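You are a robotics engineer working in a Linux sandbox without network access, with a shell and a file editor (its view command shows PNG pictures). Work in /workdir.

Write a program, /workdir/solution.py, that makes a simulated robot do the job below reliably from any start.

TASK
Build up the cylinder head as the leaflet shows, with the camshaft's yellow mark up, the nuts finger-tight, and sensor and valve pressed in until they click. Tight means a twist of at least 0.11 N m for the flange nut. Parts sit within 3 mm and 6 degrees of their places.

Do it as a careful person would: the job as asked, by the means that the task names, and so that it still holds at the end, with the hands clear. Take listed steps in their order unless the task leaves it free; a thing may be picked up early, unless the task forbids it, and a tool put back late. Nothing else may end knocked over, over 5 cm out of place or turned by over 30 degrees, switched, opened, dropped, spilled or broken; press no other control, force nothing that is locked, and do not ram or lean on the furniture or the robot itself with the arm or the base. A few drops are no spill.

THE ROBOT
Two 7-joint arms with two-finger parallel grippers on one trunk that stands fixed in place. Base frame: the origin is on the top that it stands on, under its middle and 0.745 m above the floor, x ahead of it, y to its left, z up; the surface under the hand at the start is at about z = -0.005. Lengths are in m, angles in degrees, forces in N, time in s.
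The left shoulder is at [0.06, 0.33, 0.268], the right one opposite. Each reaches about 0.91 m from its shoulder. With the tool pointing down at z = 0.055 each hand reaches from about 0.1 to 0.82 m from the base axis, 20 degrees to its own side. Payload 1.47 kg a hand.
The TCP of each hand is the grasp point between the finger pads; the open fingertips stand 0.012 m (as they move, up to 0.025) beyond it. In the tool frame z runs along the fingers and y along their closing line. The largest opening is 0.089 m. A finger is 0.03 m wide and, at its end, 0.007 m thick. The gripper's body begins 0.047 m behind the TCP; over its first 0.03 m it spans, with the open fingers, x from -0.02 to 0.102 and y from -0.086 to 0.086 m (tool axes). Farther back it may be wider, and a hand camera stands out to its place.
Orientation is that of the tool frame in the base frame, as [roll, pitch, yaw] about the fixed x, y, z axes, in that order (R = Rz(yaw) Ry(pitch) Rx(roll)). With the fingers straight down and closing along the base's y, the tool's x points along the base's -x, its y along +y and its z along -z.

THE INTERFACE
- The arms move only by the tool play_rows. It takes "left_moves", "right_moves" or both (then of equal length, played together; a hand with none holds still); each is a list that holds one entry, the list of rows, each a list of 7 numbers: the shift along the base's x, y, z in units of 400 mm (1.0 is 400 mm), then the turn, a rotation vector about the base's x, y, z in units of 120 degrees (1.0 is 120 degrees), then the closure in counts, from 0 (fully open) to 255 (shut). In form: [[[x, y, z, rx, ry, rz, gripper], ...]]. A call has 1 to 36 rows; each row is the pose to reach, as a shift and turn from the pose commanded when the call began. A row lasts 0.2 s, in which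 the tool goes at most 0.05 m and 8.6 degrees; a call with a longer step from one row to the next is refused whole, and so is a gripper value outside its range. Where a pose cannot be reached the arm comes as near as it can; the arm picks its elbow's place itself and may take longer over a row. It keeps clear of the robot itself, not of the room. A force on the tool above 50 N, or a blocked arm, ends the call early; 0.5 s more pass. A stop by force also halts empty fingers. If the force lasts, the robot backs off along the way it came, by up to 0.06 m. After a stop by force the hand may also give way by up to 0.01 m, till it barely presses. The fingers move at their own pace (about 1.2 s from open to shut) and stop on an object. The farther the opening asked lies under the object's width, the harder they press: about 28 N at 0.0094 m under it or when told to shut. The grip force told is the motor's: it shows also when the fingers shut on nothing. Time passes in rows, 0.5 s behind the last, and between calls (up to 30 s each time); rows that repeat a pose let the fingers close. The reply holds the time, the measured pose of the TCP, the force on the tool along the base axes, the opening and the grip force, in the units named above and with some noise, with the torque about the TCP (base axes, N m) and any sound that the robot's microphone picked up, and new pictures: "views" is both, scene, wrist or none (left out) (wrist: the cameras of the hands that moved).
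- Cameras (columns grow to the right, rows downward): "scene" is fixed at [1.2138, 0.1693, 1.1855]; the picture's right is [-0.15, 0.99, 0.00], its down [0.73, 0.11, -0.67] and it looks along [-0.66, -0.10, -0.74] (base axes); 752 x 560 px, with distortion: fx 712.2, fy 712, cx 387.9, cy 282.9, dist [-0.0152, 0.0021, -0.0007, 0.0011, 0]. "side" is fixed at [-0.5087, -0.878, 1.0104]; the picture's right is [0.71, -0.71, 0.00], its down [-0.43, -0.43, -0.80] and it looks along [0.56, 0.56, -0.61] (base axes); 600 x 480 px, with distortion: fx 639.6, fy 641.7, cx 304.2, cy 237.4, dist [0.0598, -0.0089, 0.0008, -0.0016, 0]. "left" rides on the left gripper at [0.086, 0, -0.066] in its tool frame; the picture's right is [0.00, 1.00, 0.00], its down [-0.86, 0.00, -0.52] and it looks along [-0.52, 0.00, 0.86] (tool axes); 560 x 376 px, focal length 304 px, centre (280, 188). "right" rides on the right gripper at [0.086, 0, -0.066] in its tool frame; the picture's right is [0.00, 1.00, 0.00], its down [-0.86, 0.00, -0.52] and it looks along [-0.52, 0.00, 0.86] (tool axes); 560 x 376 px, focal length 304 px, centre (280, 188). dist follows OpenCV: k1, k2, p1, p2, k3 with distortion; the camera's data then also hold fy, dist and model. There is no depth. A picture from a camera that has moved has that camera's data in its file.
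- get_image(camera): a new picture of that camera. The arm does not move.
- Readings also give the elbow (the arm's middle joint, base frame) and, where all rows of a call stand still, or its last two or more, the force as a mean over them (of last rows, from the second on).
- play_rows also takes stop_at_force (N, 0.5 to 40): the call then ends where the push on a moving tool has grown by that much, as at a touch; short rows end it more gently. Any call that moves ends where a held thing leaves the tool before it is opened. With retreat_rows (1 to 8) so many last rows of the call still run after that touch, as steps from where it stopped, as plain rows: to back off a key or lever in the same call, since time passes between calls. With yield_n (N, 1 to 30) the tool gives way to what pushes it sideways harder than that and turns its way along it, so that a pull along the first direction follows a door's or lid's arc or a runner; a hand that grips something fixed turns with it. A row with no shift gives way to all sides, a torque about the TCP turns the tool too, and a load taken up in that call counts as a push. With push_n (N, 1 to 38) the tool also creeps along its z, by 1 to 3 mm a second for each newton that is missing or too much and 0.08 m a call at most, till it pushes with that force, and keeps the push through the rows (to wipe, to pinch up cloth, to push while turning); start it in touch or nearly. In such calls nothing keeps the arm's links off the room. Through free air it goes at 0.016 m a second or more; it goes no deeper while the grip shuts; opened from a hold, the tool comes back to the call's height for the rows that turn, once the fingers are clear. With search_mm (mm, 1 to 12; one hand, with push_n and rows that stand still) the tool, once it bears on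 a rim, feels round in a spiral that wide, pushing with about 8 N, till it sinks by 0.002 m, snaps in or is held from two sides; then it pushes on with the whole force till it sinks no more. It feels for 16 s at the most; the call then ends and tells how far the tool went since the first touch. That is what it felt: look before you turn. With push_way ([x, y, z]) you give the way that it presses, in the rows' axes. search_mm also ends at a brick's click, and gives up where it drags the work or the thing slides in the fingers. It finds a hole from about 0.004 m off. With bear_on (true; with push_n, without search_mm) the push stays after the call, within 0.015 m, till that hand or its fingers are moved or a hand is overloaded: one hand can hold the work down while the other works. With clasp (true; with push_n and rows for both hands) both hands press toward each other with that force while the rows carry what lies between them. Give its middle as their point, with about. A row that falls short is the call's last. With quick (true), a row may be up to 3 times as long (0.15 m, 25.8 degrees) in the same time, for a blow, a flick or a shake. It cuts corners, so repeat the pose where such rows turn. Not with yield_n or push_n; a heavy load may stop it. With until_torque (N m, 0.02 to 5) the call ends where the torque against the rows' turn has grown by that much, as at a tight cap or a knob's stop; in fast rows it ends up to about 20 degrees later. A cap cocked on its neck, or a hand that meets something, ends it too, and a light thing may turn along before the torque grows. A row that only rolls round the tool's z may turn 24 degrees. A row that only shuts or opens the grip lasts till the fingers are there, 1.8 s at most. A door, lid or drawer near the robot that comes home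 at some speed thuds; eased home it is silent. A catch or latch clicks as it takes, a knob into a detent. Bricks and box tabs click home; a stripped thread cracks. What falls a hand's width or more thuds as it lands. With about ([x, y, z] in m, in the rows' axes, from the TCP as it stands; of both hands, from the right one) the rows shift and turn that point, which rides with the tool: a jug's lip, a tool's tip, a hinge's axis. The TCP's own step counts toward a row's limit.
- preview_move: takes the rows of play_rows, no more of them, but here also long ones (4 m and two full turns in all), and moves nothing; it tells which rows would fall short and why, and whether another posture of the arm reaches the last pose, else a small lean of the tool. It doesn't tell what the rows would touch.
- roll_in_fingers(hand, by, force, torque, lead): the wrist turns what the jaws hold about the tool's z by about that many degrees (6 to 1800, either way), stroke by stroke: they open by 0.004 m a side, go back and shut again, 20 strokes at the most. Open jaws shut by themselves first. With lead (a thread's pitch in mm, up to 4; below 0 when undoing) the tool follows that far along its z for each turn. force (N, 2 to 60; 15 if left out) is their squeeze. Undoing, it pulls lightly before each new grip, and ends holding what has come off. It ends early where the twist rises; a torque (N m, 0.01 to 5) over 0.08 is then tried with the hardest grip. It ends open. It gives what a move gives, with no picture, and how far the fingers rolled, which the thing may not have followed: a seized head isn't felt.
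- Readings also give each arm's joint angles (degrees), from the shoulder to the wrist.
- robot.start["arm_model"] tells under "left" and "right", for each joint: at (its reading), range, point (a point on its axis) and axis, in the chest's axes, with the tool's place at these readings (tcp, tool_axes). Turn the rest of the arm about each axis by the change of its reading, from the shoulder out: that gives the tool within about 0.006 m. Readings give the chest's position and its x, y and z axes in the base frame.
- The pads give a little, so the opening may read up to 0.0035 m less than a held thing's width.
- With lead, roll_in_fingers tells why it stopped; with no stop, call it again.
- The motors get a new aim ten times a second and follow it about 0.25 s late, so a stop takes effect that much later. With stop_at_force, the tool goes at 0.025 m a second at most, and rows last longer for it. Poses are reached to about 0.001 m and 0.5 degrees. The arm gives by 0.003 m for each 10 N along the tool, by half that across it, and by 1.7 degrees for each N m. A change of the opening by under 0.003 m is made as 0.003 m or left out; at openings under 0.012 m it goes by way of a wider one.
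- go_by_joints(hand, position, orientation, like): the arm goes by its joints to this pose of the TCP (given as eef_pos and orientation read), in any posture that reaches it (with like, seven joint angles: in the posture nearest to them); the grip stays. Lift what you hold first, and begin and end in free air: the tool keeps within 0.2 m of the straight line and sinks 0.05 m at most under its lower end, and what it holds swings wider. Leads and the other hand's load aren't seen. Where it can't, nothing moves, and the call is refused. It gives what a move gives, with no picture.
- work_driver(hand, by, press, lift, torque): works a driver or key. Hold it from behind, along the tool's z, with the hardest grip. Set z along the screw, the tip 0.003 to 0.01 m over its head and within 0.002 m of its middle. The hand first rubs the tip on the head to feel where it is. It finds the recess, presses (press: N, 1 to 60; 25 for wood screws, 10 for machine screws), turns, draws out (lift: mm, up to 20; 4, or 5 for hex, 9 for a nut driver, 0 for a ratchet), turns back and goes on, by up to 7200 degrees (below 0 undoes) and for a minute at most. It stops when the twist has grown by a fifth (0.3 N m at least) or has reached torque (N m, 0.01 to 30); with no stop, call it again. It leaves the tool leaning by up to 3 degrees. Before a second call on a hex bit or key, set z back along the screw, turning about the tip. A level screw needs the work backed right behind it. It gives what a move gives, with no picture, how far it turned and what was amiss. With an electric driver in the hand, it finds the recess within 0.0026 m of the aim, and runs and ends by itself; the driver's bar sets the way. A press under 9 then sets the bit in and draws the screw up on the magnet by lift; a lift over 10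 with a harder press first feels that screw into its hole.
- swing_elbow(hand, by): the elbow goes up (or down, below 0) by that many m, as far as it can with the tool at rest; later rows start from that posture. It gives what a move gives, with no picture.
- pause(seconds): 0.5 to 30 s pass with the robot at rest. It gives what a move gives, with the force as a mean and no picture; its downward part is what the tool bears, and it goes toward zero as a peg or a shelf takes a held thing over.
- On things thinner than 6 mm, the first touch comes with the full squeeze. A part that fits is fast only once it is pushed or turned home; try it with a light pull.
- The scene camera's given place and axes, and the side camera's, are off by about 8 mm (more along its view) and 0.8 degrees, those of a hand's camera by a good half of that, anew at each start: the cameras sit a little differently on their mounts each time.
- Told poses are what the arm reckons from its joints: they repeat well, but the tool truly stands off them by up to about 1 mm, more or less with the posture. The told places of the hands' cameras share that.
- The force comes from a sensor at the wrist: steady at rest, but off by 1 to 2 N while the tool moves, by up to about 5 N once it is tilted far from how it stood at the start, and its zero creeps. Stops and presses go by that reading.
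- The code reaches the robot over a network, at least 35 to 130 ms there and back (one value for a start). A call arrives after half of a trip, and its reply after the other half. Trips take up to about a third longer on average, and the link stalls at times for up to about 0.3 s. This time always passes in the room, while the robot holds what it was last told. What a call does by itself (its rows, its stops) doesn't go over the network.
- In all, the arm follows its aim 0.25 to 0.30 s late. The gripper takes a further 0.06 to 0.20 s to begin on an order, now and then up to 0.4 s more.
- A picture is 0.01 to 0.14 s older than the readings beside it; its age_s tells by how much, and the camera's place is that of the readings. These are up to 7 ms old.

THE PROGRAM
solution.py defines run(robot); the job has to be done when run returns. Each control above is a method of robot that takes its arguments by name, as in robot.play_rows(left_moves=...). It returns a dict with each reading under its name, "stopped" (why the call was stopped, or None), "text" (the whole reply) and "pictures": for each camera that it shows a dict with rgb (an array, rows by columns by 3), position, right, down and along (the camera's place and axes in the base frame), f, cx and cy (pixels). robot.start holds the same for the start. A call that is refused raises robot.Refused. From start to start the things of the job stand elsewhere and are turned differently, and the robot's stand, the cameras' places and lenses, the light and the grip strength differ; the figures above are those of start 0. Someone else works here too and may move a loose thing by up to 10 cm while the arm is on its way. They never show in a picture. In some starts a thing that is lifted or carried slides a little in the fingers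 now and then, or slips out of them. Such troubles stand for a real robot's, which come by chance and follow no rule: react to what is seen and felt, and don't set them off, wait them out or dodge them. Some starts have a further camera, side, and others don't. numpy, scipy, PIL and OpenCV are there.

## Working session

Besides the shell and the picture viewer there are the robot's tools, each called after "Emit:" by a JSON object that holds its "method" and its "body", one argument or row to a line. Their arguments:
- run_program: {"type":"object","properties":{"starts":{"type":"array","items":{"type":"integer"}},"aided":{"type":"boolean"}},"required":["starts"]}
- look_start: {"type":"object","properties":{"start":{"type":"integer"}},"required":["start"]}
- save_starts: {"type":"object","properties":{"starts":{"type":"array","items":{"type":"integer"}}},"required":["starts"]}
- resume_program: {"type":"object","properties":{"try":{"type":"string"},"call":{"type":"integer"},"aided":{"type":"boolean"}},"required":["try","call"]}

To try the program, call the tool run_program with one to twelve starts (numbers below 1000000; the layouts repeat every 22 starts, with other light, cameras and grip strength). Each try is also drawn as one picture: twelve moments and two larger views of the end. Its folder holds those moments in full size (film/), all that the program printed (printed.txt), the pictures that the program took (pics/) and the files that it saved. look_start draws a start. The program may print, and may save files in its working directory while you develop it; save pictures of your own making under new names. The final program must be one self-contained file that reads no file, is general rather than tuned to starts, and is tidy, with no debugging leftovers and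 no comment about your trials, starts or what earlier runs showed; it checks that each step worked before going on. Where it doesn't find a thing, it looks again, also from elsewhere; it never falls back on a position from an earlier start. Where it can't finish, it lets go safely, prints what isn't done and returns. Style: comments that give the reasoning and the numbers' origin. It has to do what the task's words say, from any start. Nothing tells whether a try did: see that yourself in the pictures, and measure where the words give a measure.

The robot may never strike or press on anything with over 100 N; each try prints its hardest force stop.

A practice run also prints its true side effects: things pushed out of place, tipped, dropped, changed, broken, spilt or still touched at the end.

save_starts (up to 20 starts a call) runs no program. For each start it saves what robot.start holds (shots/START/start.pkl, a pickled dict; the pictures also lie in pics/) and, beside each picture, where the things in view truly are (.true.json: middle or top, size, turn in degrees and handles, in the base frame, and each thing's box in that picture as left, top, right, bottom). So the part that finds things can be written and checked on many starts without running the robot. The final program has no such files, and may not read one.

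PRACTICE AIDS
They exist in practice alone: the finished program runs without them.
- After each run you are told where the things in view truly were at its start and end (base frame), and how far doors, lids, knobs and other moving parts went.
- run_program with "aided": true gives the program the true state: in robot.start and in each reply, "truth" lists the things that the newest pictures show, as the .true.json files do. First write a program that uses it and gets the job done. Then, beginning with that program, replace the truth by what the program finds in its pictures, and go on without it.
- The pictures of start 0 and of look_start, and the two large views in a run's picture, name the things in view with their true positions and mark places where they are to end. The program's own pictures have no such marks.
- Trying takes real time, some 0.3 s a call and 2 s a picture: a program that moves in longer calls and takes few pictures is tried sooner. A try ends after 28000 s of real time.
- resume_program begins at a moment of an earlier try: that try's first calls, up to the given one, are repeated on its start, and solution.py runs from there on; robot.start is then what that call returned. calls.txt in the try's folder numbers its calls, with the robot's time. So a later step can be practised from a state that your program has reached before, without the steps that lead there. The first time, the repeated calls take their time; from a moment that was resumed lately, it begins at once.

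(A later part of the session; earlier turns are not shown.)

```bash
cd /workdir; cat src/60_*.py; head -c 16000 src/70_*.py
```

```text
# ---------------------------------------------------------------------------- ways to hold a part

# A tool pose that is on offer, how wide the jaws are open there, and what speaks against it.
# Costs are on the scale of Arm.strain. The width is that of the part between the jaws.
Option = namedtuple('Option', 'T opening cost width', defaults=(0, 0))


def openings(T, width, cost):
    return [Option(T, width + spare, cost + more, width) for spare, more in ((0.012, 0), (0.007, 30))]


def grasps(point, width, yaw, tilt, below, cost, aside=0.0, roll=0):
    """Options with a point between the pads and the fingers' lowest corner so far below it."""
    sine, cosine = np.sin(np.radians(abs(tilt))), np.cos(np.radians(tilt))
    # A tilted finger holds by its corner, unless its middle reaches 5 mm past the point.
    inset = np.clip((below - 0.005 * cosine) / (sine + 1e-9), below / (sine + cosine), 0.0155)
    inside = (aside - np.sign(tilt) * (0.0155 - inset), 0,
              fingertip(width) - (below - inset * sine) / cosine)
    return openings(pose(point) @ pointing_down(yaw, tilt, roll) @ inverse(pose(inside)), width, cost)


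def jaw_yaws(part, spans):
    """The tool yaws at which the jaws close along one of the level spans, each with its width."""
    spans = [(part.T[:3, :3] @ direction, width) for direction, width in spans]
    return [(heading(direction) + side, width)
            for direction, width in spans for side in (90, -90) if abs(direction[2]) < 0.2]


def lies_right(part):
    if part.shape is CAMSHAFT:
        return abs(mark_angle(part)) < 15
    return abs(part.T[2, 2] - part.shape.rests[0][2, 2]) < 0.2


def mark_angle(shaft):
    return np.degrees(angle_about(shaft.T[:3, 2], UP, shaft.T[:3, 1]))


def fitting_grasps(part):
    """The ways to take a part that leave it free to go into its place."""
    kind, found = part.shape, []
    if kind is CAMSHAFT:
        # The pads bear on the lobes at 30 and 65 mm, since on a single lobe the shaft would
        # pivot. The two are equally wide only when the fingers point along the mark.
        for side, tilt in itertools.product((1, -1), (0, 8, -8)):
            found += grasps(placed(part.T, 0.047 * UP), 0.031, heading(side * part.T[:3, 2]), tilt,
                            0.014, 4 * abs(tilt), roll=side * mark_angle(part))
    elif kind in PLUGS:
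        # Taken at 45 degrees as it lies, it is held at 45 degrees when upright. The grip is
        # toward the connector, so that the fingers' other corner stays short of the boss.
        width, back = kind.spans[0][1], 0.003 if kind is SENSOR else 0.007
        for tilt in (45, 35, 55):
            found += grasps(placed(part.T, back * UP), width, heading(-part.T[:3, 2]), tilt,
                            width / 2 - 0.0025, 3 * abs(tilt - 45))
    elif kind is NUT and lies_right(part):
        for yaw, width in jaw_yaws(part, kind.spans[:3]):
            found += grasps(part.at, width, yaw, 0, 0.0025, 0)
    elif lies_right(part):
        # A seated tappet stands 11.5 mm proud of its bore, so only the top 10 mm are held.
        spans = kind.spans[:1] if kind is CAP else kind.spans
        for (yaw, width), aside in itertools.product(jaw_yaws(part, spans), (0, 0.006, -0.006)):
            found += grasps(part.at + 0.010 * UP, width, yaw, 0, 0.007, 40 * bool(aside), aside)
    return found


def handling_grasps(part, wall, chance):
    """The ways to take a part just to lay it down again. Beside a wall the jaws must close along it."""
    if part.shape is CAMSHAFT:
        # The middle journal is round, and near enough to the centre of gravity at 19 mm.
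        return [grasp for side in (1, -1) for tilt in (0, 8, -8) for roll in range(-40, 41, 10)
                for grasp in grasps(placed(part.T, 0.004 * UP), 0.0228, heading(side * part.T[:3, 2]),
                                    tilt, 0.010, 3 * abs(tilt) + abs(roll), roll=roll)]
    surface, found = placed(part.T, part.shape.surface), []
    foot = np.r_[surface[:, :2].mean(0), surface[:, 2].min()]
    yaws = [wall + 15 * k for k in range(24)]
    yaws += [yaw for yaw, _ in jaw_yaws(part, part.shape.spans) if not is_round(part)]
    tilts = (0, 8, -8, 14, -14, 20, -20, 30, -30, 42, -42, 53, -53, 64)
    for yaw, tilt, aside, height in itertools.product(yaws, tilts, range(-21, 22, 3), (2, 8)):
        # In a tight corner the only grasp may lie between these steps.
        tilt, aside = (tilt, aside) + chance.uniform(-1, 1, 2) * (3, 1.5) * bool(tilt)
        corner = 15.5 * np.sin(np.radians(abs(tilt)))
        tips = (pose(foot) @ spin(UP, yaw) @ pose(np.array([aside, 0, height + corner]) * MM)
                @ pointing_down(0, tilt))
        found += pinch(part, tips, abs(tilt))
    return found


def pinch(part, tips, cost):
    """Options with the middle of the fingers' ends at a pose, if the part can be held that way."""
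    def depth(points):
        return np.minimum(0.0155 - abs(points[..., 0]), -points[..., 2])

    inside = inverse(tips) @ part.T
    surface = placed(inside, part.shape.surface)
    between, firmly = (surface[depth(surface) > margin] for margin in (0, 0.002))
    # The pads must bear with their faces: their edges would squeeze the part out.
    if len(firmly) < 6 or np.ptp(between[:, 1]) > np.ptp(firmly[:, 1]) + 0.3 * MM:
        return []
    a, b = (firmly[abs(firmly[:, 1] - end(firmly[:, 1])) < 0.3 * MM].mean(0) for end in (np.min, np.max))
    width, skew = (b - a)[1], length((b - a)[::2])
    if skew > 0.45 * width:
        return []
    cost += 150 * skew / width + 8000 * max(0.006 - depth(inside[:3, 3]), 0) + 40 * (width > 0.04)
    return openings(tips @ pose((0, (a + b)[1] / 2, -fingertip(width))), width, cost)


def ways_to_lie(part, tool, turn_over):
    """A part on the floor of its frame: as it lies now, or one turn of the wrist nearer to lying right."""
    rests, T = part.shape.rests, pose(R=part.T[:3, :3])
    if part.shape is CAMSHAFT:
        off = mark_angle(part)
        return [raised(spin(X, 88) @ spin(UP, off - np.clip(off, -most, most) * turn_over), 0.020)
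                for most in (40, 60)]
    if not turn_over:
        return [raised(T, -placed(T, part.shape.corners)[:, 2].min())]
    rest = rests[0] if part.T[2, 2] > -0.5 else rests[1]
    turns = (spin(tool[:3, 1], angle) @ T for angle in (-90, 90, -79, 79, -101, 101))
    lies = [raised(T, rest[2, 3]) for T in turns if abs(T[2, 2] - rest[2, 2]) < 0.01]
    return [T for T in lies if placed(T, part.shape.corners)[:, 2].min() > -0.002]


# ---------------------------------------------------------------------------- the job

# The leaflet's steps: each kind of part, and where its origin comes to lie in the head's frame.
LEAFLET = ([(INLET, (0, y, 12.5)) for y in INLET_BORES]
           + [(EXHAUST, (0, y, 12.5)) for y in EXHAUST_BORES]
           + [(CAMSHAFT, (0, 0, 41.5))]
           + [(CAP, (0, y, 55)) for y in BEARINGS]
           + [(NUT, (x, y, 74)) for x, y in STUDS]
           + [(VALVE, (*VALVE_BOSS, 29.1)), (SENSOR, (*SENSOR_BOSS, 35.3))])
# How far above its place a part meets the rim or stud, and how far it is at most once past it.
ENTRY = {INLET: (14.5, 7), EXHAUST: (14.5, 7), CAMSHAFT: (15, 3.5), CAP: (36, 6), NUT: (10, 9.2),
         SENSOR: (17.4, 15), VALVE: (18, 15.5)}


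class Job:
    """The bench as far as it is known, and the work on it."""

    def __init__(self, robot):
        left, right = self.hands = Hand(robot, 'left'), Hand(robot, 'right')
        left.other, right.other = right, left
        self.at_work = None
        self.head, self.seats, self.loose, self.fitted = None, [], [], []
        self.mistaken, self.barred, self.picked_at = [], [], None
        # Until the bench has been seen, anything up to the height of a bottle may stand anywhere.
        self.room = Room(0, np.full(BENCH.shape, 0.27))
        self.chance = np.random.default_rng(0)
        self.setbacks = 0

    # ---- what is where

    @property
    def floor(self):
        return self.head.at[2] - DECK * MM

    def things(self, without=None):
        return [thing for thing in (self.head, FEET, *self.loose, *self.fitted) if thing is not without]

    def map_room(self, without=None):
        """room has all that may be in the way; firm leaves out low clutter, whose outline is vague."""
        self.room = Room(self.floor, self.floor + self.clutter, self.things(without))
        self.firm = Room(self.floor, self.floor + self.clutter * self.tall, self.things(without))

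    def beware(self):
        """What has gone missing may lie on top of the head, and the camshaft may stick out from it."""
        over_head = Thing(Shape([(box(250, 350), 0, 125)]), self.head.T)
        self.room = Room(self.floor, self.floor + self.clutter, [*self.things(), over_head])

    def missing(self):
        return (Counter(seat.shape for seat in self.seats)
                - Counter(part.shape for part in self.loose + self.fitted))

    def use(self, hand):
        if self.at_work is hand.other:
            self.park(hand.other)
        self.at_work = hand

    def park(self, hand):
        """Pointing back over the aisle, an arm turns its shoulder's bulge away from the work."""
        hand.travel(hand.outstretched(155 * hand.arm.outward, 0.38), self.room)
        hand.resting, self.at_work = hand.joints, None

    def tour(self, hand, poses):
        """Pictures from those of the poses that the hand can get to."""
        self.use(hand)
        hand.open(0)
        views = []
        for T in poses:
            with contextlib.suppress(Failed):
                hand.travel(T, self.room)
                views.append(hand.look())
        return views

    def overview(self, hand):
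        """Round the arm's own foot, then straight down on its half of the bench."""
        side, foot = hand.arm.outward, hand.arm.shoulder * [1, 1, 0]
        spots = np.array([(12, 6, 0), (24, 8, 0), (58, 10, 0), (38, 33, 0), (62, 33, 0), (58, 56, 0),
                          (34, 56, 0)]) * [0.01, 0.01 * side, 0]
        return self.tour(hand, [looking_at(foot + placed(spin(UP, yaw), 0.09 * X), 0.47, yaw, 0)
                                for yaw in side * np.array([80, 15, -45])]
                         + [looking_at(spot, 0.46, heading(spot - foot), 31) for spot in spots])

    def round_the_head(self, hand):
        """Down along the head's walls, then at its deck from unlike angles, to calibrate on."""
        side = hand.arm.outward
        return self.tour(hand, [
            self.head.T @ looking_at((x, side * y, -0.01), 0.21, side * yaw, tilt)
            for x, y, yaw, tilt in ((0.06, 0.09, 0, 10), (0, 0.17, 80, 5), (-0.06, 0.09, -170, 10),
                                    (0, 0.09, -90, 0), (0, 0.09, -20, -15), (0, 0.09, 50, 55))])

    def survey(self):
        """Looks over the whole bench for the parts that are still to be fitted."""
        views = [view for hand in self.hands for view in self.overview(hand)]
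        first = self.head is None
        if first:
            head = find_head(views)
            if (calibrate(views, head, (0.014, 0.005, 0.003)) < 1).sum() < 20:
                raise Failed('the cylinder head was not found')
            self.head = head
            self.map_clutter(views)
        views += [view for hand in self.hands[::-1] for view in self.round_the_head(hand)]
        if first:
            calibrate(views, head, (0.004, 0.002))
            lying = spin(UP, 180) @ spin(X, 90)
            self.seats = [Thing(kind, head.T @ pose(np.multiply(place, MM))
                                @ (lying if kind is CAMSHAFT else pose())) for kind, place in LEAFLET]
        self.loose, self.mistaken = [], self.mistaken[:-1]
        self.map_clutter(views)
        self.spot_parts(views, (-0.04, -0.74), (0.78, 0.78))

    def map_clutter(self, views):
        learn_colours(views, self.head)
        self.clutter, self.bench = carve(views, self.head, self.floor)
        self.clutter[grown(BENCH.cover([c for part in self.fitted for c in part.clouds()]), 10)] = 0
        # Glossy things lose up to 10 mm of their outline to the bench that they mirror.
        high = self.clutter * (self.clutter > 0.09)
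        self.clutter = np.maximum(self.clutter, cv2.dilate(high, disc(4)))
        self.tall = grown(high > 0, 12)
        self.map_room()

    def spot_parts(self, views, low, high):
        """Adds to the loose parts those missing ones that the views show, the most evident first."""
        fixtures, wanted = [self.head, STAND, *self.fitted], self.missing()
        deck, *others = [cloud for thing in self.things() for cloud in thing.clouds()]
        deck, taken = BENCH.cover([deck]), BENCH.cover(others)
        levels = [(self.floor, deck | ~self.bench | (self.tall & (self.clutter > 0.045)))]
        guesses = []
        for z, off_level in levels + [(self.head.at[2], ~deck)] * (self.picked_at is not None):
            if wanted[CAMSHAFT]:
                guesses += [(100 * share, shaft) for share, shaft in
                            guess_camshaft(views, Grid(cell=0.003), z, fixtures) if share > 0.35]
            guesses += guess_parts(wanted, views, Grid(low, high), z, fixtures, taken | off_level)
        found = np.zeros(BENCH.shape, bool)
        for evidence, part in sorted(guesses, key=lambda guess: -guess[0]):
            cells = BENCH.cover(part.clouds())
            if (evidence > 0.2 and self.missing()[part.shape] and found[cells].mean() < 0.25
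                    and not any(part.is_like(other) for other in self.mistaken)):
                self.loose.append(part)
                found |= cells
        self.clutter[grown(found, 5) & (self.clutter < 0.09)] = 0
        self.map_room()

    def search(self, place):
        """Looks for a part that went missing near a place."""
        self.beware()
        hand = min(self.hands, key=lambda hand: length(hand.arm.shoulder - place))
        spots = place * [1, 1, 0] + level(ring(0.09, corners=4), 0)
        views = self.tour(hand, [looking_at(spot, 0.36, heading(spot - hand.arm.shoulder), 20)
                                 for spot in spots])
        self.spot_parts(views, place[:2] - 0.25, place[:2] + 0.25)

    # ---- choosing how to reach

    def crowding(self, option):
        """The cost of how near the hand comes to things; infinite where it would meet one."""
        shell = skin(round(option.opening, 3), 0.004)
        points = placed(option.T, shell)
        # Only the fingers may come really close.
        firm = self.firm.from_things(points) - 0.003 * (shell[:, 2] < -0.02)
        barred = any(length((T - option.T)[:3, 3]) < 0.015 and abs(T[:, 1] @ option.T[:, 1]) > 0.93
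                     for T in self.barred)
        if barred or firm.min() < 0.5 * MM or points[:, 2].min() < self.floor + 1.5 * MM:
            return np.inf
        return (3 * np.maximum(1 - firm / 0.006, 0)
                + np.maximum(1 - self.room.from_things(points) / 0.004, 0)).sum()

    def choices(self, options, hands, part=None, load=None):
        """Yields the hands and options that will do, best first, weighing no more than it must.

        The options take up a part, or bring a load, or are for the empty hand.
        After a setback, chance is mixed in, so that the same choice is not made over and over.
        """
        def costs(hand, option):
            far = max(length((option.T[:3, 3] - hand.arm.shoulder)[:2]) - 0.5, 0)
            yield (option.cost + 300 * far + 25 * (hand.other is self.at_work)
                   + self.chance.uniform(0, 40 * self.setbacks))
            yield self.crowding(option)
            hand = hand.holding(part.seen_from(option.T) if part else load)
            yield hand.posture(option.T, self.room)[1]
            yield np.inf if hand.stance(option.T, self.room) is None else 0

        queue = [(0, number, costs(*choice), choice)
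                 for number, choice in enumerate(itertools.product(hands, options))]
        while queue and queue[0][0] < np.inf:
            cost, number, rest, choice = heapq.heappop(queue)
            more = next(rest, None)
            if more is None:
                yield choice
            else:
                heapq.heappush(queue, (cost + more, number, rest, choice))

    def way_into(self, seat, hand, load, width):
        """The best tool pose that has a load in its seat, or None."""
        turns = np.arange(-180, 180, 180 if seat.shape is CAP else 15)
        tools = [seat.T @ spin(UP, angle) @ inverse(load.T) for angle in turns]
        # Where the hand cannot lean enough to get the mark up, it gets it as near as it can.
        options = [Option(T, width + 0.007, 20 * abs(angle) * (seat.shape is CAMSHAFT))
                   for T, angle in zip(tools, turns) if abs(T[2, 1]) < 0.75 and T[2, 2] < 0]
        return next((option.T for _, option in self.choices(options, [hand], load=load)), None)

    def way_to_fit(self, parts, seat):
        """A part, hand and grasp that get a part straight into the seat, or None."""
        for part in parts:
            self.map_room(without=part)
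            for hand, grasp in itertools.islice(self.choices(fitting_grasps(part), self.hands, part), 12):
                if self.way_into(seat, hand, part.seen_from(grasp.T), grasp.width) is not None:
                    return part, hand, grasp
        return None

    def free_spots(self, hand, seat):
        """Places on the bench with room around them, in easy reach and near the seat, best first."""
        spots = np.mgrid[0.19:0.6:0.04, -0.56:0.57:0.04, 0:1].reshape(3, -1).T + self.floor * UP
        spots = spots[~grown(~self.bench, 35)[BENCH.index(spots)]]
        own, other = (length((spots - each.arm.shoulder)[:, :2]) for each in (hand, hand.other))
        costs = (100 * length(spots - seat.at) - 3000 * self.room.from_things(spots)
                 + 200 * abs(own - 0.4) + 1000 * np.maximum(0.3 - np.minimum(own, other), 0))
        return spots[costs.argsort()]

    def ways_down(self, part, hand, grasp, seat, turn_over):
        """Yields tool poses that lay a part down on a free spot, once it is held by a grasp."""
        opening, load, tools = grasp.width + 0.012, part.seen_from(grasp.T), []
        held = placed(load.T, part.shape.corners[::5])
        for lie in ways_to_lie(part, grasp.T, turn_over):
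            T = lie @ inverse(load.T)
            # Where the fingers reach the bench first, the part falls the last few mm.
            fall = max(0.002 - placed(T, skin(round(opening, 3), 0.004))[:, 2].min(), 0)
            if fall < (0.012 if part.shape is NUT else 0.005):
                tools += [spin(UP, yaw) @ raised(T, fall) for yaw in range(0, 360, 30)]
        for spot in self.free_spots(hand, seat) if tools else ():
            options = [Option(T, opening) for T in pose(spot) @ np.array(tools)
                       if self.room.from_things(placed(T, held)).min() > 0.02
                       and self.bench[BENCH.index(placed(T, held))].all()
                       and distance_to(placed(T, held), *TRUNK).min() > 0.09]
            for _, option in itertools.islice(self.choices(options, [hand], load=load), 3):
                yield option.T

    # ---- handling

    def hover(self, hand, T):
        """Brings the hand over a pose, in the posture that it will need down there."""
        self.map_room()
        self.use(hand)
        if length((hand.T - T)[:2, 3]) > 0.003 or degrees_apart(hand.T, T) > 3:
            hand.travel(raised(T, HOVER), self.room, hand.stance(T, self.room))

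    def reach_down(self, hand, T):
        if hand.lower(T, 0.005) > 0.002:
            hand.move(raised(hand.T, HOVER))
            raise Failed('something is in the way of the hand')
        hand.move(T)

    def pick(self, part, hand, grasp):
        """Looks at a part from close by, grips it as it then lies, and lifts it."""
        hand.open(grasp.opening)
        self.hover(hand, grasp.T)
        self.reach_down(hand, raised(grasp.T, HOVER))
        grip = inverse(part.T) @ grasp.T
        if recognise(part, [hand.look()], self.things(part)) < 0.36:
            self.forget(part, f'the {part.shape.name} is not where it was seen')
        T = part.T @ grip
        self.map_room(without=part)
        if degrees_apart(T, grasp.T) > 45 or self.crowding(grasp._replace(T=T)) == np.inf:
            raise Failed(f'the {part.shape.name} lies otherwise than it seemed')
        hand.move(raised(T, HOVER))
        # Should the fingers come down on something, this grasp is not tried again.
        self.barred.append(T)
        self.reach_down(hand, T)
        self.barred.pop()
        hand.open(0)
        if part.shape is CAMSHAFT and grasp.width > 0.03:
            self.square_up(hand, T, part)
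        if not -0.003 < hand.gap - grasp.width < (0.002 if is_round(part) else 0.005):
            self.let_go(hand, grasp.opening)
            self.forget(part, f'the fingers did not meet the {part.shape.name} as expected')
        self.loose.remove(part)
        hand.load, self.picked_at = Thing(part.shape, inverse(grip)), hand.T
        hand.move(raised(hand.T, 0.04), 0.012)
        self.check_load(hand)

    def forget(self, part, why):
        self.loose.remove(part)
        self.mistaken.append(part)
        raise Lost(why, part.at)

    def square_up(self, hand, T, shaft):
        """Rolls the grip about the camshaft until both lobes bear.

        The jaws then close to 30.4 mm; each degree off, to either side, adds 0.18 mm.
        """
        angle, way = 0, 1
        for _ in range(5):
            gap = hand.gap
            if not 0.03055 < gap < 0.035:
                break
            angle += way * min((gap - 0.0303) / (0.18 * MM), 7)
            hand.open(0.038)
            hand.move(shaft.T @ spin(UP, angle) @ inverse(shaft.T) @ T)
            hand.open(0)
            way *= 1 if hand.gap < gap else -1

    def check_load(self, hand):
        """A slide of 3 mm is made up for by feel, and so is a turn that moves the ends by as much."""
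        part, (x, y, z) = hand.held, hand.T[:3, :3].T
        twists = np.r_[np.c_[[3 * x, y, 3 * z], np.zeros((3, 3))] * MM,
                       freedom(turns=[(y, 2 if part.shape is CAMSHAFT else 5)])]
        if fit(part, [hand.look()], twists)[0] < 0.33:
            raise Failed(f'the {part.shape.name} has shifted in the fingers')

    def let_go(self, hand, opening):
        hand.open(opening)
        hand.move(raised(hand.T, HOVER), 0.015)

    def lay_down(self, hand, T):
        self.hover(han
```

```bash
cd /workdir; tail -c +16001 src/70_*.py
```

```text
d, T)
        hand.lower(raised(T, 0.006), 0.005)
        if hand.lower(T, 0.002) > 0.015:
            hand.move(raised(hand.T, HOVER))
            raise Failed('the place to lay the part down is not free')
        self.loose.insert(0, Thing(hand.load.shape, T @ hand.load.T))
        self.let_go(hand, hand.gap + 0.008)

    def shift(self, parts, seat):
        """Moves one of the parts to where it can be taken better, turning it over if need be."""
        for turn_over, part in itertools.product((True, False), parts):
            if turn_over and lies_right(part):
                continue
            self.map_room(without=part)
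            options = handling_grasps(part, heading(self.head.T[:, 0]), self.chance)
            for hand, grasp in self.choices(options, self.hands, part):
                best = None
                for T in itertools.islice(self.ways_down(part, hand, grasp, seat, turn_over), 24):
                    good = self.way_to_fit([Thing(part.shape, T @ inverse(grasp.T) @ part.T)], seat)
                    best = T if good or best is None else best
                    if good:
                        break
                if best is not None:
                    self.pick(part, hand, grasp)
                    return self.lay_down(hand, best)
        raise Failed(f'no {seat.shape.name} can be gripped')

    def fetch(self, seat):
        """Takes a part for the seat in hand, and returns that hand."""
        if not any(part.shape is seat.shape for part in self.loose):
            self.beware()
            self.survey()
        for _ in range(5):
            parts = [part for part in self.loose if part.shape is seat.shape]
            if not parts:
                raise Failed(f'no {seat.shape.name} was found')
            way = self.way_to_fit(parts, seat)
            if way:
                self.pick(*way)
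                return way[1]
            self.shift(parts, seat)
        raise Failed(f'the {seat.shape.name} would not lie as it must')

    # ---- fitting

    def bring(self, seat, hand):
        """Takes the load to its seat and lowers it past the rim or onto the stud."""
        T = self.way_into(seat, hand, hand.load, hand.gap)
        if T is None:
            raise Failed('the place cannot be reached with this grip')
        self.hover(hand, T)
        self.check_load(hand)
        rim, past = np.multiply(ENTRY[seat.shape], MM)
        self.reach_down(hand, raised(T, rim + 0.007))
        if hand.lower(raised(T, -0.002), 0.002) - 0.002 > past:
            felt = hand.feel(hand.T, push_n=7, search_mm=4, push_way=[0, 0, -1])
            # A nut sinks too little to tell by its height, but the stud's tip holds it all round.
            if (hand.T - T)[2, 3] > past + 0.002 * (seat.shape is NUT and 'two sides' in felt):
                hand.move(raised(hand.T, HOVER), 0.015)
                raise Failed(f'the {seat.shape.name} did not go in')
        return T

    def tighten(self, hand, T):
        hand.load, touched = None, hand.T
        for _ in range(5):
            # M8 has a lead of 1.25 mm; the torque is well over the 0.11 N m that is asked.
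            hand.call('roll_in_fingers', hand=hand.side, by=1000, lead=1.25, torque=0.2)
            tight = 'rose to the torque' in hand.reply['text']
            if tight or (hand.T - T)[2, 3] < -0.003:
                break
        # From the stud's tip to the cap it is 8 mm.
        seated = tight and (touched - hand.T)[2, 3] > 0.005
        self.let_go(hand, hand.gap)
        if not seated:
            raise Lost('the nut did not run down tight', T[:3, 3])

    def click_home(self, seat):
        """Presses on a plug's top with shut fingers: in the grip it would slide before it clicks."""
        top = seat.at + seat.shape.corners[:, 2].max() * UP
        options = [Option(pose(top) @ pointing_down(yaw, tilt) @ pose(-fingertip(0) * UP), 0, 9 * abs(tilt))
                   for yaw in range(0, 360, 15) for tilt in (0, 8, -8)]
        self.map_room(without=seat)
        hand, option = next(self.choices(options, self.hands), (None, None))
        if not hand:
            raise Failed(f'the top of the {seat.shape.name} cannot be reached')
        hand.open(0)
        self.hover(hand, option.T)
        self.reach_down(hand, raised(option.T, 0.020))
        hand.lower(raised(option.T, -0.005), 0.002)
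        # A push fit takes up to 35 N. Until it clicks, it stands 3 mm proud.
        clicked = hand.press(41, (hand.T - option.T)[2, 3] + 0.005)
        above = (hand.T - option.T)[2, 3]
        hand.move(raised(hand.T, HOVER))
        if above < -0.004:
            self.fitted.remove(seat)
            raise Lost(f'the {seat.shape.name} is not in its boss', seat.at)
        if not clicked and above > 0.0015:
            raise Failed(f'the {seat.shape.name} did not click')

    def check_camshaft(self, seat):
        """Looks at the sprocket's inner face, where the yellow mark runs from the shaft to the teeth."""
        poses = [self.head.T @ looking_at((0, 0.17, 0.05), 0.16, yaw, -5) for yaw in (-90, -60, -120)]
        views = next(filter(None, (self.tour(self.hands[0], [T]) for T in poses)), None)
        if not views:
            raise Failed('the yellow mark cannot be looked at')
        shaft, angles = Thing(CAMSHAFT, seat.T), np.arange(-60, 61)
        share = fit(shaft, views, freedom(0.005), self.things(seat))[0]
        face = placed(shaft.T @ spin(UP, angles), np.array([(0, r, 194) for r in range(19, 24)]) * MM)
        yellow = (views[0].sample(views[0].project(face)) - views[0].camera.grey)[..., 2].mean(1) > 0.5
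        off = np.median(angles[yellow]) if yellow.any() else 0
        if share < 0.36 or length(shaft.at - seat.at) > 0.003 or not yellow.any() or abs(off) > 5:
            self.fitted.remove(seat)
            self.loose.append(Thing(CAMSHAFT, shaft.T @ spin(UP, off)))
            raise Failed('the camshaft does not lie in its bearings with the mark up')

    def put_back(self):
        """Lays down what a failed attempt has left in a hand, so that it is gripped afresh."""
        for hand in self.hands:
            if hand.load:
                self.map_room()
                part, grasp = Thing(hand.load.shape, self.picked_at @ hand.load.T), self.picked_at
                spots = self.ways_down(part, hand, Option(grasp, 0, 0, hand.gap), part, False)
                unmoved = length((hand.T - grasp)[:2, 3]) < 0.003 and self.setbacks < 6
                self.lay_down(hand, grasp if unmoved else next(spots, grasp))

    def install(self, seat):
        self.put_back()
        if seat not in self.fitted:
            hand = self.fetch(seat)
            T = self.bring(seat, hand)
            if seat.shape is NUT:
                self.tighten(hand, T)
            else:
                # A plug stands by itself only once its sealing ring is in; the grip holds 25 N.
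                hand.press(*((24, (hand.T - T)[2, 3] - 0.003) if seat.shape in PLUGS else (2, 0.002)))
                self.let_go(hand, hand.gap + 0.007)
            self.fitted.append(seat)
            self.map_room()
        if seat.shape in PLUGS:
            self.click_home(seat)
        elif seat.shape is CAMSHAFT:
            self.check_camshaft(seat)

    def persist(self, step, *arguments, attempts=12):
        """Tries a step until it works; returns whether it did."""
        lost, self.barred = None, []
        for self.setbacks in range(attempts):
            try:
                if lost is not None:
                    self.search(lost)
                step(*arguments)
                return True
            except (Failed, self.hands[0].robot.Refused) as trouble:
                print(f'Setback: {trouble.args[0]}.')
                lost = trouble.args[1] if isinstance(trouble, Lost) else None
        return False

    def begin(self):
        for hand in self.hands:
            self.park(hand)
        self.survey()

    def finish(self):
        self.put_back()
        if self.at_work:
            self.park(self.at_work)


def run(robot):
    job, done = Job(robot), 0
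    if job.persist(job.begin, attempts=3):
        # A later step would cover up an earlier one, so the work ends at the first that fails.
        while done < len(LEAFLET) and job.persist(job.install, job.seats[done]):
            done += 1
    job.persist(job.finish)
    left = Counter(kind.name for kind, _ in LEAFLET[done:])
    print('Not done: ' + ', '.join(f'{count} x {name}' for name, count in left.items()) if left
          else 'The cylinder head is built up.')
```

```bash
cd /workdir; cat dev/wrap.py; cat dev/build.sh; cat dev/ed.py; cat dev/lib.py; cat dev/crop.py; nproc
```

```text
# ---- dev wrapper
import json, pickle, time, traceback
KINDS={k.name:k for k in(INLET,EXHAUST,CAP,NUT,SENSOR,VALVE,CAMSHAFT)}
D={'n':0,'calls':0,'t':0,'job':None,'stack':[]}
def log(*a):
    with open('log.txt','a') as f: f.write(f"[{D['t']:.0f} c{D['calls']}] "+' '.join(str(x) for x in a)+'\n')
def mm(v): return (np.asarray(v)*1000).round(1).tolist()
def state(job):
    return dict(head=job.head.T,clutter=job.clutter,bench=job.bench,tall=job.tall,loose=[(p.shape.name,p.T) for p in job.loose],seats=[(p.shape.name,p.T) for p in job.seats],
      fitted=[job.seats.index(s) for s in job.fitted],cams=[h.camera.__dict__ for h in job.hands],resting=[h.resting for h in job.hands],at_work=job.at_work and job.at_work.side)
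class Spy:
    def __init__(s,r): s._r=r; s.start=r.start; s.Refused=r.Refused
    def __getattr__(s,n):
        f=getattr(s._r,n)
        def g(**k):
            try: r=f(**k)
            except s.Refused as e: log('   refused',n,str(e)[:30],'from',D.get(k.get('hand')),'to',np.round(k.get('like',0)).tolist()); raise
            D['calls']+=1; D['t']=r.get('time',D['t'])
            if n!='preview_move':
                h=k.get('hand') or ('left' if 'left_moves' in k else 'right')
                D[h]=np.round(r[h+'_joint angles']).tolist()
                if 'like' in k and abs(np.array(D[h])-k['like']).max()>15: log('   OTHER POSTURE',D[h],np.round(k['like']).tolist())
                extra={a:b for a,b in k.items() if a in('stop_at_force','push_n','search_mm','by')}
                heard=re.findall('heard:.*',r['text'])
                with open('moves.txt','a') as o: o.write(f"{D['calls']} {D['t']:.1f} {n} {h} {extra} p{mm(r[h+'_eef_pos'])} o{r[h+'_orientation']} F{r[h+'_ft_force']} M{r[h+'_torque']} g{r[h+'_finger_gap']} J{[int(x) for x in D[h]]} {r['stopped']} {heard}\n")
                if r['stopped'] or heard or n=='roll_in_fingers': log('  ',n,extra,'z',mm(r[h+'_eef_pos'][2]),'F',r[h+'_ft_force'],(r['stopped'] or ' '.join(re.findall('stopped:.*',r['text'])))[:70],*heard)
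            return r
        return g
_look=Hand.look
def look(hand):
    v=_look(hand); c=hand.reply['pictures'][hand.side]; name=f"v{D['n']:03d}"; D['n']+=1; h=hand.side; job=D['job']
    cv2.imwrite(name+'.png',c['rgb'][:,:,::-1])
    d={k:np.asarray(x).tolist() for k,x in c.items() if k!='rgb'}
    d.update({'hand':h,h+'_pos':hand.reply[h+'_eef_pos'],h+'_ori':hand.reply[h+'_orientation'],h+'_gap':hand.gap,'stack':D['stack'],'mount':hand.camera.mount.tolist(),
      'load':hand.load and (hand.load.shape.name,hand.load.T.tolist()),'fitted':len(job.fitted),'truth':hand.reply.get('truth'),'loose':[(p.shape.name,p.T.tolist()) for p in job.loose]})
    json.dump(d,open(name+'.json','w')); v.name=name
    return v
Hand.look=look
_fit=fit
def fit(thing,views,twists,others=()):
    T=thing.T; r=_fit(thing,views,twists,others)
    if 'spot_parts' not in D['stack'] and not D.get('quiet'): log('   fit',getattr(thing.shape,'name','head'),[v.name for v in views],'share %.2f px %d'%r,'moved',mm((thing.T-T)[:3,3]),'%.1f deg'%degrees_apart(T,thing.T))
    return r
_rec=recognise
def recognise(p,views,others):
    T=p.T; D['quiet']=1; r=_rec(p,views,others); D['quiet']=0
    log('   recognise',p.shape.name,views[0].name,'share %.2f'%r,'moved',mm((p.T-T)[:3,3]),'%.1f deg'%degrees_apart(T,p.T),'mark %.1f'%mark_angle(p) if p.shape is CAMSHAFT else ''); return r
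def print(*a): log('PRINT',*a)
def trace(name,describe=None,after=None):
    f=getattr(Job,name,None)
    if not f: return
    def g(job,*a,**k):
        D['job']=job; D['stack']=D['stack']+[name]
        if describe: log(name,describe(job,*a))
        try: r=f(job,*a,**k)
        except Failed as e:
            raise
        finally: D['stack']=D['stack'][:-1]
        if after: after(job,r,*a)
        return r
    setattr(Job,name,g)
def ypr(T): return f"yaw {heading(np.cross(UP,T[:3,1])):.0f} lean {np.degrees(np.arccos(min(1,-T[2,2])))*np.sign(T[2,0]+1e-6):.0f}"
def dump(job,*a): pickle.dump(state(job),open(f"state{len(job.fitted):02d}.pkl",'wb')); log('STATE',len(job.fitted),'cpu',round(time.process_time()))
trace('begin',None,dump); trace('install',lambda j,s:f'{s.shape.name} {mm(s.at)}',dump)
trace('survey',lambda j:''); trace('search',lambda j,p:mm(p)); trace('spot_parts',None,lambda j,r,*a:log('missing',{k.name:v for k,v in j.missing().items()},'odd',[(p.shape.name,mm(p.at),round(p.T[2,2],1)) for p in j.loose if not lies_right(p)]))
trace('pick',lambda j,p,h,g:f'{p.shape.name} {mm(p.at)} {h.side} {ypr(g.T)} w {mm(g.width)} open {mm(g.opening)}',lambda j,r,p,h,g:log('   gap',h.gap))
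trace('lay_down',lambda j,h,T:f'{mm(T[:3,3])} {ypr(T)}')
trace('bring',None,lambda j,T,s,h:log('   brought',ypr(T),'off',mm((h.T-T)[:3,3]),'J',h.joints.round().tolist()))
for _n in('check_load','tighten','click_home','check_camshaft','finish'): trace(_n)
def restore(robot,path):
    st=pickle.load(open('/workdir/runs/'+path,'rb')); n=int(re.search(r'start(\d+)',path)[1])
    if 'arm_model' not in robot.start:
        s0=pickle.load(open(f'/workdir/shots/{n%22}/start.pkl','rb')); robot.start={**s0,**robot.start}
    job=D['job']=Job(robot); job.head=Thing(HEAD,st['head']); job.clutter,job.bench,job.tall=st['clutter'],st['bench'],st['tall']
    job.loose=[Thing(KINDS[n],T) for n,T in st['loose']]; job.seats=[Thing(KINDS[n],T) for n,T in st['seats']]; job.fitted=[job.seats[k] for k in st['fitted']]
    for h,c,r in zip(job.hands,st['cams'],st['resting']):
        h.camera.__dict__.update(c); h.resting=r
        if h.side==st['at_work']: job.at_work=h
    job.map_room(); return job
_run=run
def watchdog():
    import os,sys,threading
    main=threading.get_ident()
    def watch():
        t0=time.time(); calls,cpu=-1,0
        while True:
            threading.Event().wait(5)
            if D['calls']!=calls: calls,cpu=D['calls'],time.process_time()
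            if time.process_time()-cpu>400 or time.time()-t0>5400:
                log('WATCHDOG',''.join(traceback.format_stack(sys._current_frames()[main])[-8:])); os._exit(3)
    threading.Thread(target=watch,daemon=True).start()
def run(robot):
    watchdog()
    try: _run(Spy(robot))
    except Exception: log(traceback.format_exc()); raise
    log('END cpu',round(time.process_time()))
#!/bin/sh
cd /workdir && cat src/[0-9]*.py dev/wrap.py $1 > solution.py && python -c "import solution" && wc -l solution.py
def sub(f,a,b):
    import glob
    f=glob.glob(f'/workdir/src/{f}*.py')[0] if '/' not in f else f
    s=open(f).read(); assert s.count(a)==1,(f,a,s.count(a)); open(f,'w').write(s.replace(a,b))
def redef(f,name,new):
    import glob,re
    f=glob.glob(f'/workdir/src/{f}*.py')[0]; L=open(f).read().split('\n')
    i=[k for k,l in enumerate(L) if re.match(rf'\s*(def|class) {name}\b',l)]; assert len(i)==1,(name,i); i=i[0]
    ind=len(L[i])-len(L[i].lstrip()); j=i+1
    while j<len(L) and (not L[j].strip() or len(L[j])-len(L[j].lstrip())>ind): j+=1
    while not L[j-1].strip(): j-=1
    if not new:
        while j<len(L) and not L[j].strip(): j+=1
    open(f,'w').write('\n'.join(L[:i]+(new.strip('\n').split('\n') if new else [])+L[j:]))
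import glob,json,pickle,sys,time
for _f in sorted(glob.glob('/workdir/src/[0-9]*.py')): exec(compile(open(_f).read(),_f,'exec'))
sys.path.insert(0,'/workdir/dev')
from truth import truth
np.set_printoptions(precision=4,suppress=True,linewidth=170)
cv2.setNumThreads(1)
def load_view(f,cams):
    c=json.load(open(f[:-4]+'.json')); c['rgb']=cv2.imread(f)[:,:,::-1]; h=c['hand']
    T=pose(c[h+'_pos'],Rot.from_euler('xyz',c[h+'_ori'],degrees=True).as_matrix())
    v=View(c,cams[h],T,c[h+'_gap']); v.rgb=c['rgb']; v.name=f; v.hand=h; v.tool=T; return v
def load_survey(s,cams=None):
    cams=cams or {h:Camera() for h in('left','right')}
    return [load_view(f,cams) for f in sorted(glob.glob(f'/workdir/survey/{s}/v*.png'))],cams
def table_z(s): return np.mean([t['centre'][2]-.013 for t in truth(s%100) if 'tappet' in t['name']])
def draw(view,things,others=(),scale=3,crop=None,colour=(0,0,255)):
    im=cv2.resize(view.rgb[:,:,::-1],None,fx=scale,fy=scale,interpolation=cv2.INTER_CUBIC)
    for t in things:
        a,b=t.shape.edges(placed(inverse(t.T),view.eye)); a,b=placed(t.T,a),placed(t.T,b)
        n=np.maximum(1,(length(view.project(a)-view.project(b))*scale/5).clip(0,300)).astype(int)
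        P=np.concatenate([np.linspace(x,y,k,endpoint=False) for x,y,k in zip(a,b,n)])
        for u in view.project(P[view.sees(P,[t,*others])]): 
            x,y=np.rint((u+.5)*scale-.5).astype(int); im[y,x]=colour
    if crop:
        u=np.rint(view.project(things[0].at)*scale).astype(int); c=crop*scale
        im=cv2.getRectSubPix(im,(2*c,2*c),(float(u[0]),float(u[1])))
    return im
def sheet(ims,cols,out='v/m.png'):
    h=max(i.shape[0] for i in ims);w=max(i.shape[1] for i in ims); M=np.zeros((-(-len(ims)//cols)*h,cols*w,3),np.uint8)
    for k,i in enumerate(ims): M[k//cols*h:k//cols*h+i.shape[0],k%cols*w:k%cols*w+i.shape[1]]=i if i.ndim==3 else i[...,None]
    cv2.imwrite('/workdir/'+out,M)
# crop.py run size scale v101:x,y,z ... (point in mm; default: the load or the TCP)
exec(open('dev/lib.py').read())
run,size,scale=sys.argv[1],int(sys.argv[2]),int(sys.argv[3]); ims=[]; p=None
for a in sys.argv[4:]:
    if '_' in a: run=a; continue
    n,*q=a.split(':'); f=f'/workdir/runs/{run}/v{int(n):03d}.png'; d=json.load(open(f[:-4]+'.json')); c=Camera(); c.mount=np.array(d['mount']); v=load_view(f,{d['hand']:c})
    if q: p=np.array(eval(q[0]))*MM if q[0] else None
    at=p if p is not None else (v.tool@np.array(d['load'][1]))[:3,3] if d['load'] else placed(v.tool,np.array([0,0,.02]))-.075*UP
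    u=v.project(at); im=cv2.resize(cv2.getRectSubPix(v.rgb[:,:,::-1].copy(),(size,size),(float(u[0]),float(u[1]))),None,fx=scale,fy=scale,interpolation=cv2.INTER_CUBIC)
    cv2.putText(im,n,(3,15),0,.5,(0,255,255)); ims.append(im)
sheet(ims,max(1,min(len(ims),1500//(size*scale))))
2
```

```bash
cd /workdir; grep -n 'PRINT' runs/034_start14/log.txt | head -5; awk '/did not click/{c++} c<1' runs/034_start14/log.txt | tail -40 | cut -c1-200
```

```text
48:[404 c225] PRINT Setback: the fingers did not meet the exhaust tappet as expected.
239:[2235 c877] PRINT Setback: the sensor did not click.
242:[2268 c911] PRINT Setback: the sensor did not click.
245:[2303 c945] PRINT Setback: the sensor did not click.
248:[2337 c979] PRINT Setback: the sensor did not click.
[1836 c682]    recognise flange nut v097 share 0.59 moved [-0.4, -0.2, 0.0] 19.3 deg 
[1847 c690]    fit flange nut ['v098'] share 0.56 px 201 moved [4.6, 0.4, -3.1] 3.9 deg
[1847 c690]    gap 0.0147
[1847 c690] lay_down [434.4, -154.9, 20.8] yaw 49 lean -6
[1861 c700] pick flange nut [430.0, -160.0, -1.7] right yaw -102 lean 0 w 13.0 open 25.0
[1870 c705]    recognise flange nut v099 share 0.57 moved [0.2, 0.3, 0.0] 7.6 deg 
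[1879 c713]    fit flange nut ['v100'] share 0.54 px 155 moved [0.6, 1.4, -1.4] 5.2 deg
[1879 c713]    gap 0.0128
[1888 c716]    fit flange nut ['v101'] share 0.60 px 160 moved [2.6, 0.2, -2.4] 1.6 deg
[1894 c720]    play_rows {'stop_at_force': 5} z 194.9 F [-0.1, 0.3, 1.0] stopped in row 8 (right hand): the force on the tool changed by as muc
[1894 c720]    brought yaw -176 lean 0 off [0.2, -0.1, 7.6] J [30.0, 2.0, 7.0, 121.0, -0.0, 58.0, -147.0]
[1947 c721]    roll_in_fingers {'by': 1000} z 190.3 F [0.1, 0.3, 0.4] 
[2006 c722]    roll_in_fingers {'by': 1000} z 187.9 F [0.2, 0.4, 0.3] 
[2041 c723]    roll_in_fingers {'by': 1000} z 185.9 F [0.4, 0.4, 0.2] the twist at the wrist rose to the torque asked for
[2044 c726] STATE 18 cpu 81
[2044 c726] install valve [351.0, 194.3, 119.9]
[2044 c726] pick valve [329.6, 598.1, 3.0] left yaw -49 lean 45 w 21.4 open 33.4
[2061 c735]    recognise valve v102 share 0.75 moved [0.2, -0.0, 0.0] 0.1 deg 
[2071 c743]    fit valve ['v103'] share 0.64 px 305 moved [-0.2, 0.1, -2.7] 0.3 deg
[2071 c743]    gap 0.0221
[2078 c746]    fit valve ['v104'] share 0.69 px 343 moved [1.7, 2.3, 0.1] 5.0 deg
[2085 c751]    play_rows {'stop_at_force': 5} z 142.1 F [-1.1, -0.3, -0.7] stopped in row 12 (left hand): the force on the tool changed by as muc
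[2085 c751]    brought yaw -131 lean -45 off [-0.2, -0.7, 7.3] J [54.0, -14.0, 2.0, 153.0, -49.0, 64.0, -44.0]
[2093 c760]    play_rows {} z 137.2 F [-3.6, -0.8, 12.7]  heard: snap
[2110 c771]    play_rows {'stop_at_force': 5} z 170.0 F [-0.7, -0.1, 1.6] stopped in row 12 (left hand): the force on the tool changed by as muc
[2133 c797] STATE 19 cpu 83
[2133 c797] install sensor [361.6, 28.6, 126.1]
[2133 c797] pick sensor [527.2, 265.6, 5.8] left yaw 3 lean 0 w 26.7 open 38.7
[2142 c802]    recognise sensor v105 share 0.51 moved [0.2, -0.0, 0.0] 0.1 deg 
[2152 c810]    fit sensor ['v106'] share 0.46 px 441 moved [0.6, -0.2, -0.6] 2.2 deg
[2152 c810]    gap 0.0269
[2152 c810] lay_down [194.3, -46.7, 19.2] yaw -57 lean 0
[2165 c818] pick sensor [190.0, -40.0, 5.8] left yaw 123 lean 45 w 27.0 open 39.0
[2174 c823]    recognise sensor v107 share 0.58 moved [-3.0, -1.7, 0.0] 0.3 deg 
[2183 c831]    fit sensor ['v108'] share 0.50 px 337 moved [0.4, -0.6, -0.6] 4.2 deg
[2183 c831]    gap 0.0264
[2188 c833]    fit sensor ['v109'] share 0.48 px 347 moved [0.7, 1.0, 1.4] 5.1 deg
[2196 c838]    play_rows {'stop_at_force': 5} z 142.3 F [-1.6, 0.6, 1.2] stopped in row 14 (left hand): the force on the tool changed by as muc
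[2196 c838]    brought yaw -131 lean -45 off [-0.2, 0.4, 2.6] J [62.0, 13.0, 5.0, 122.0, -43.0, 74.0, -41.0]
[2211 c850]    play_rows {'stop_at_force': 5} z 185.8 F [-0.8, 0.4, 2.2] stopped in row 11 (left hand): the force on the tool changed by as muc
```

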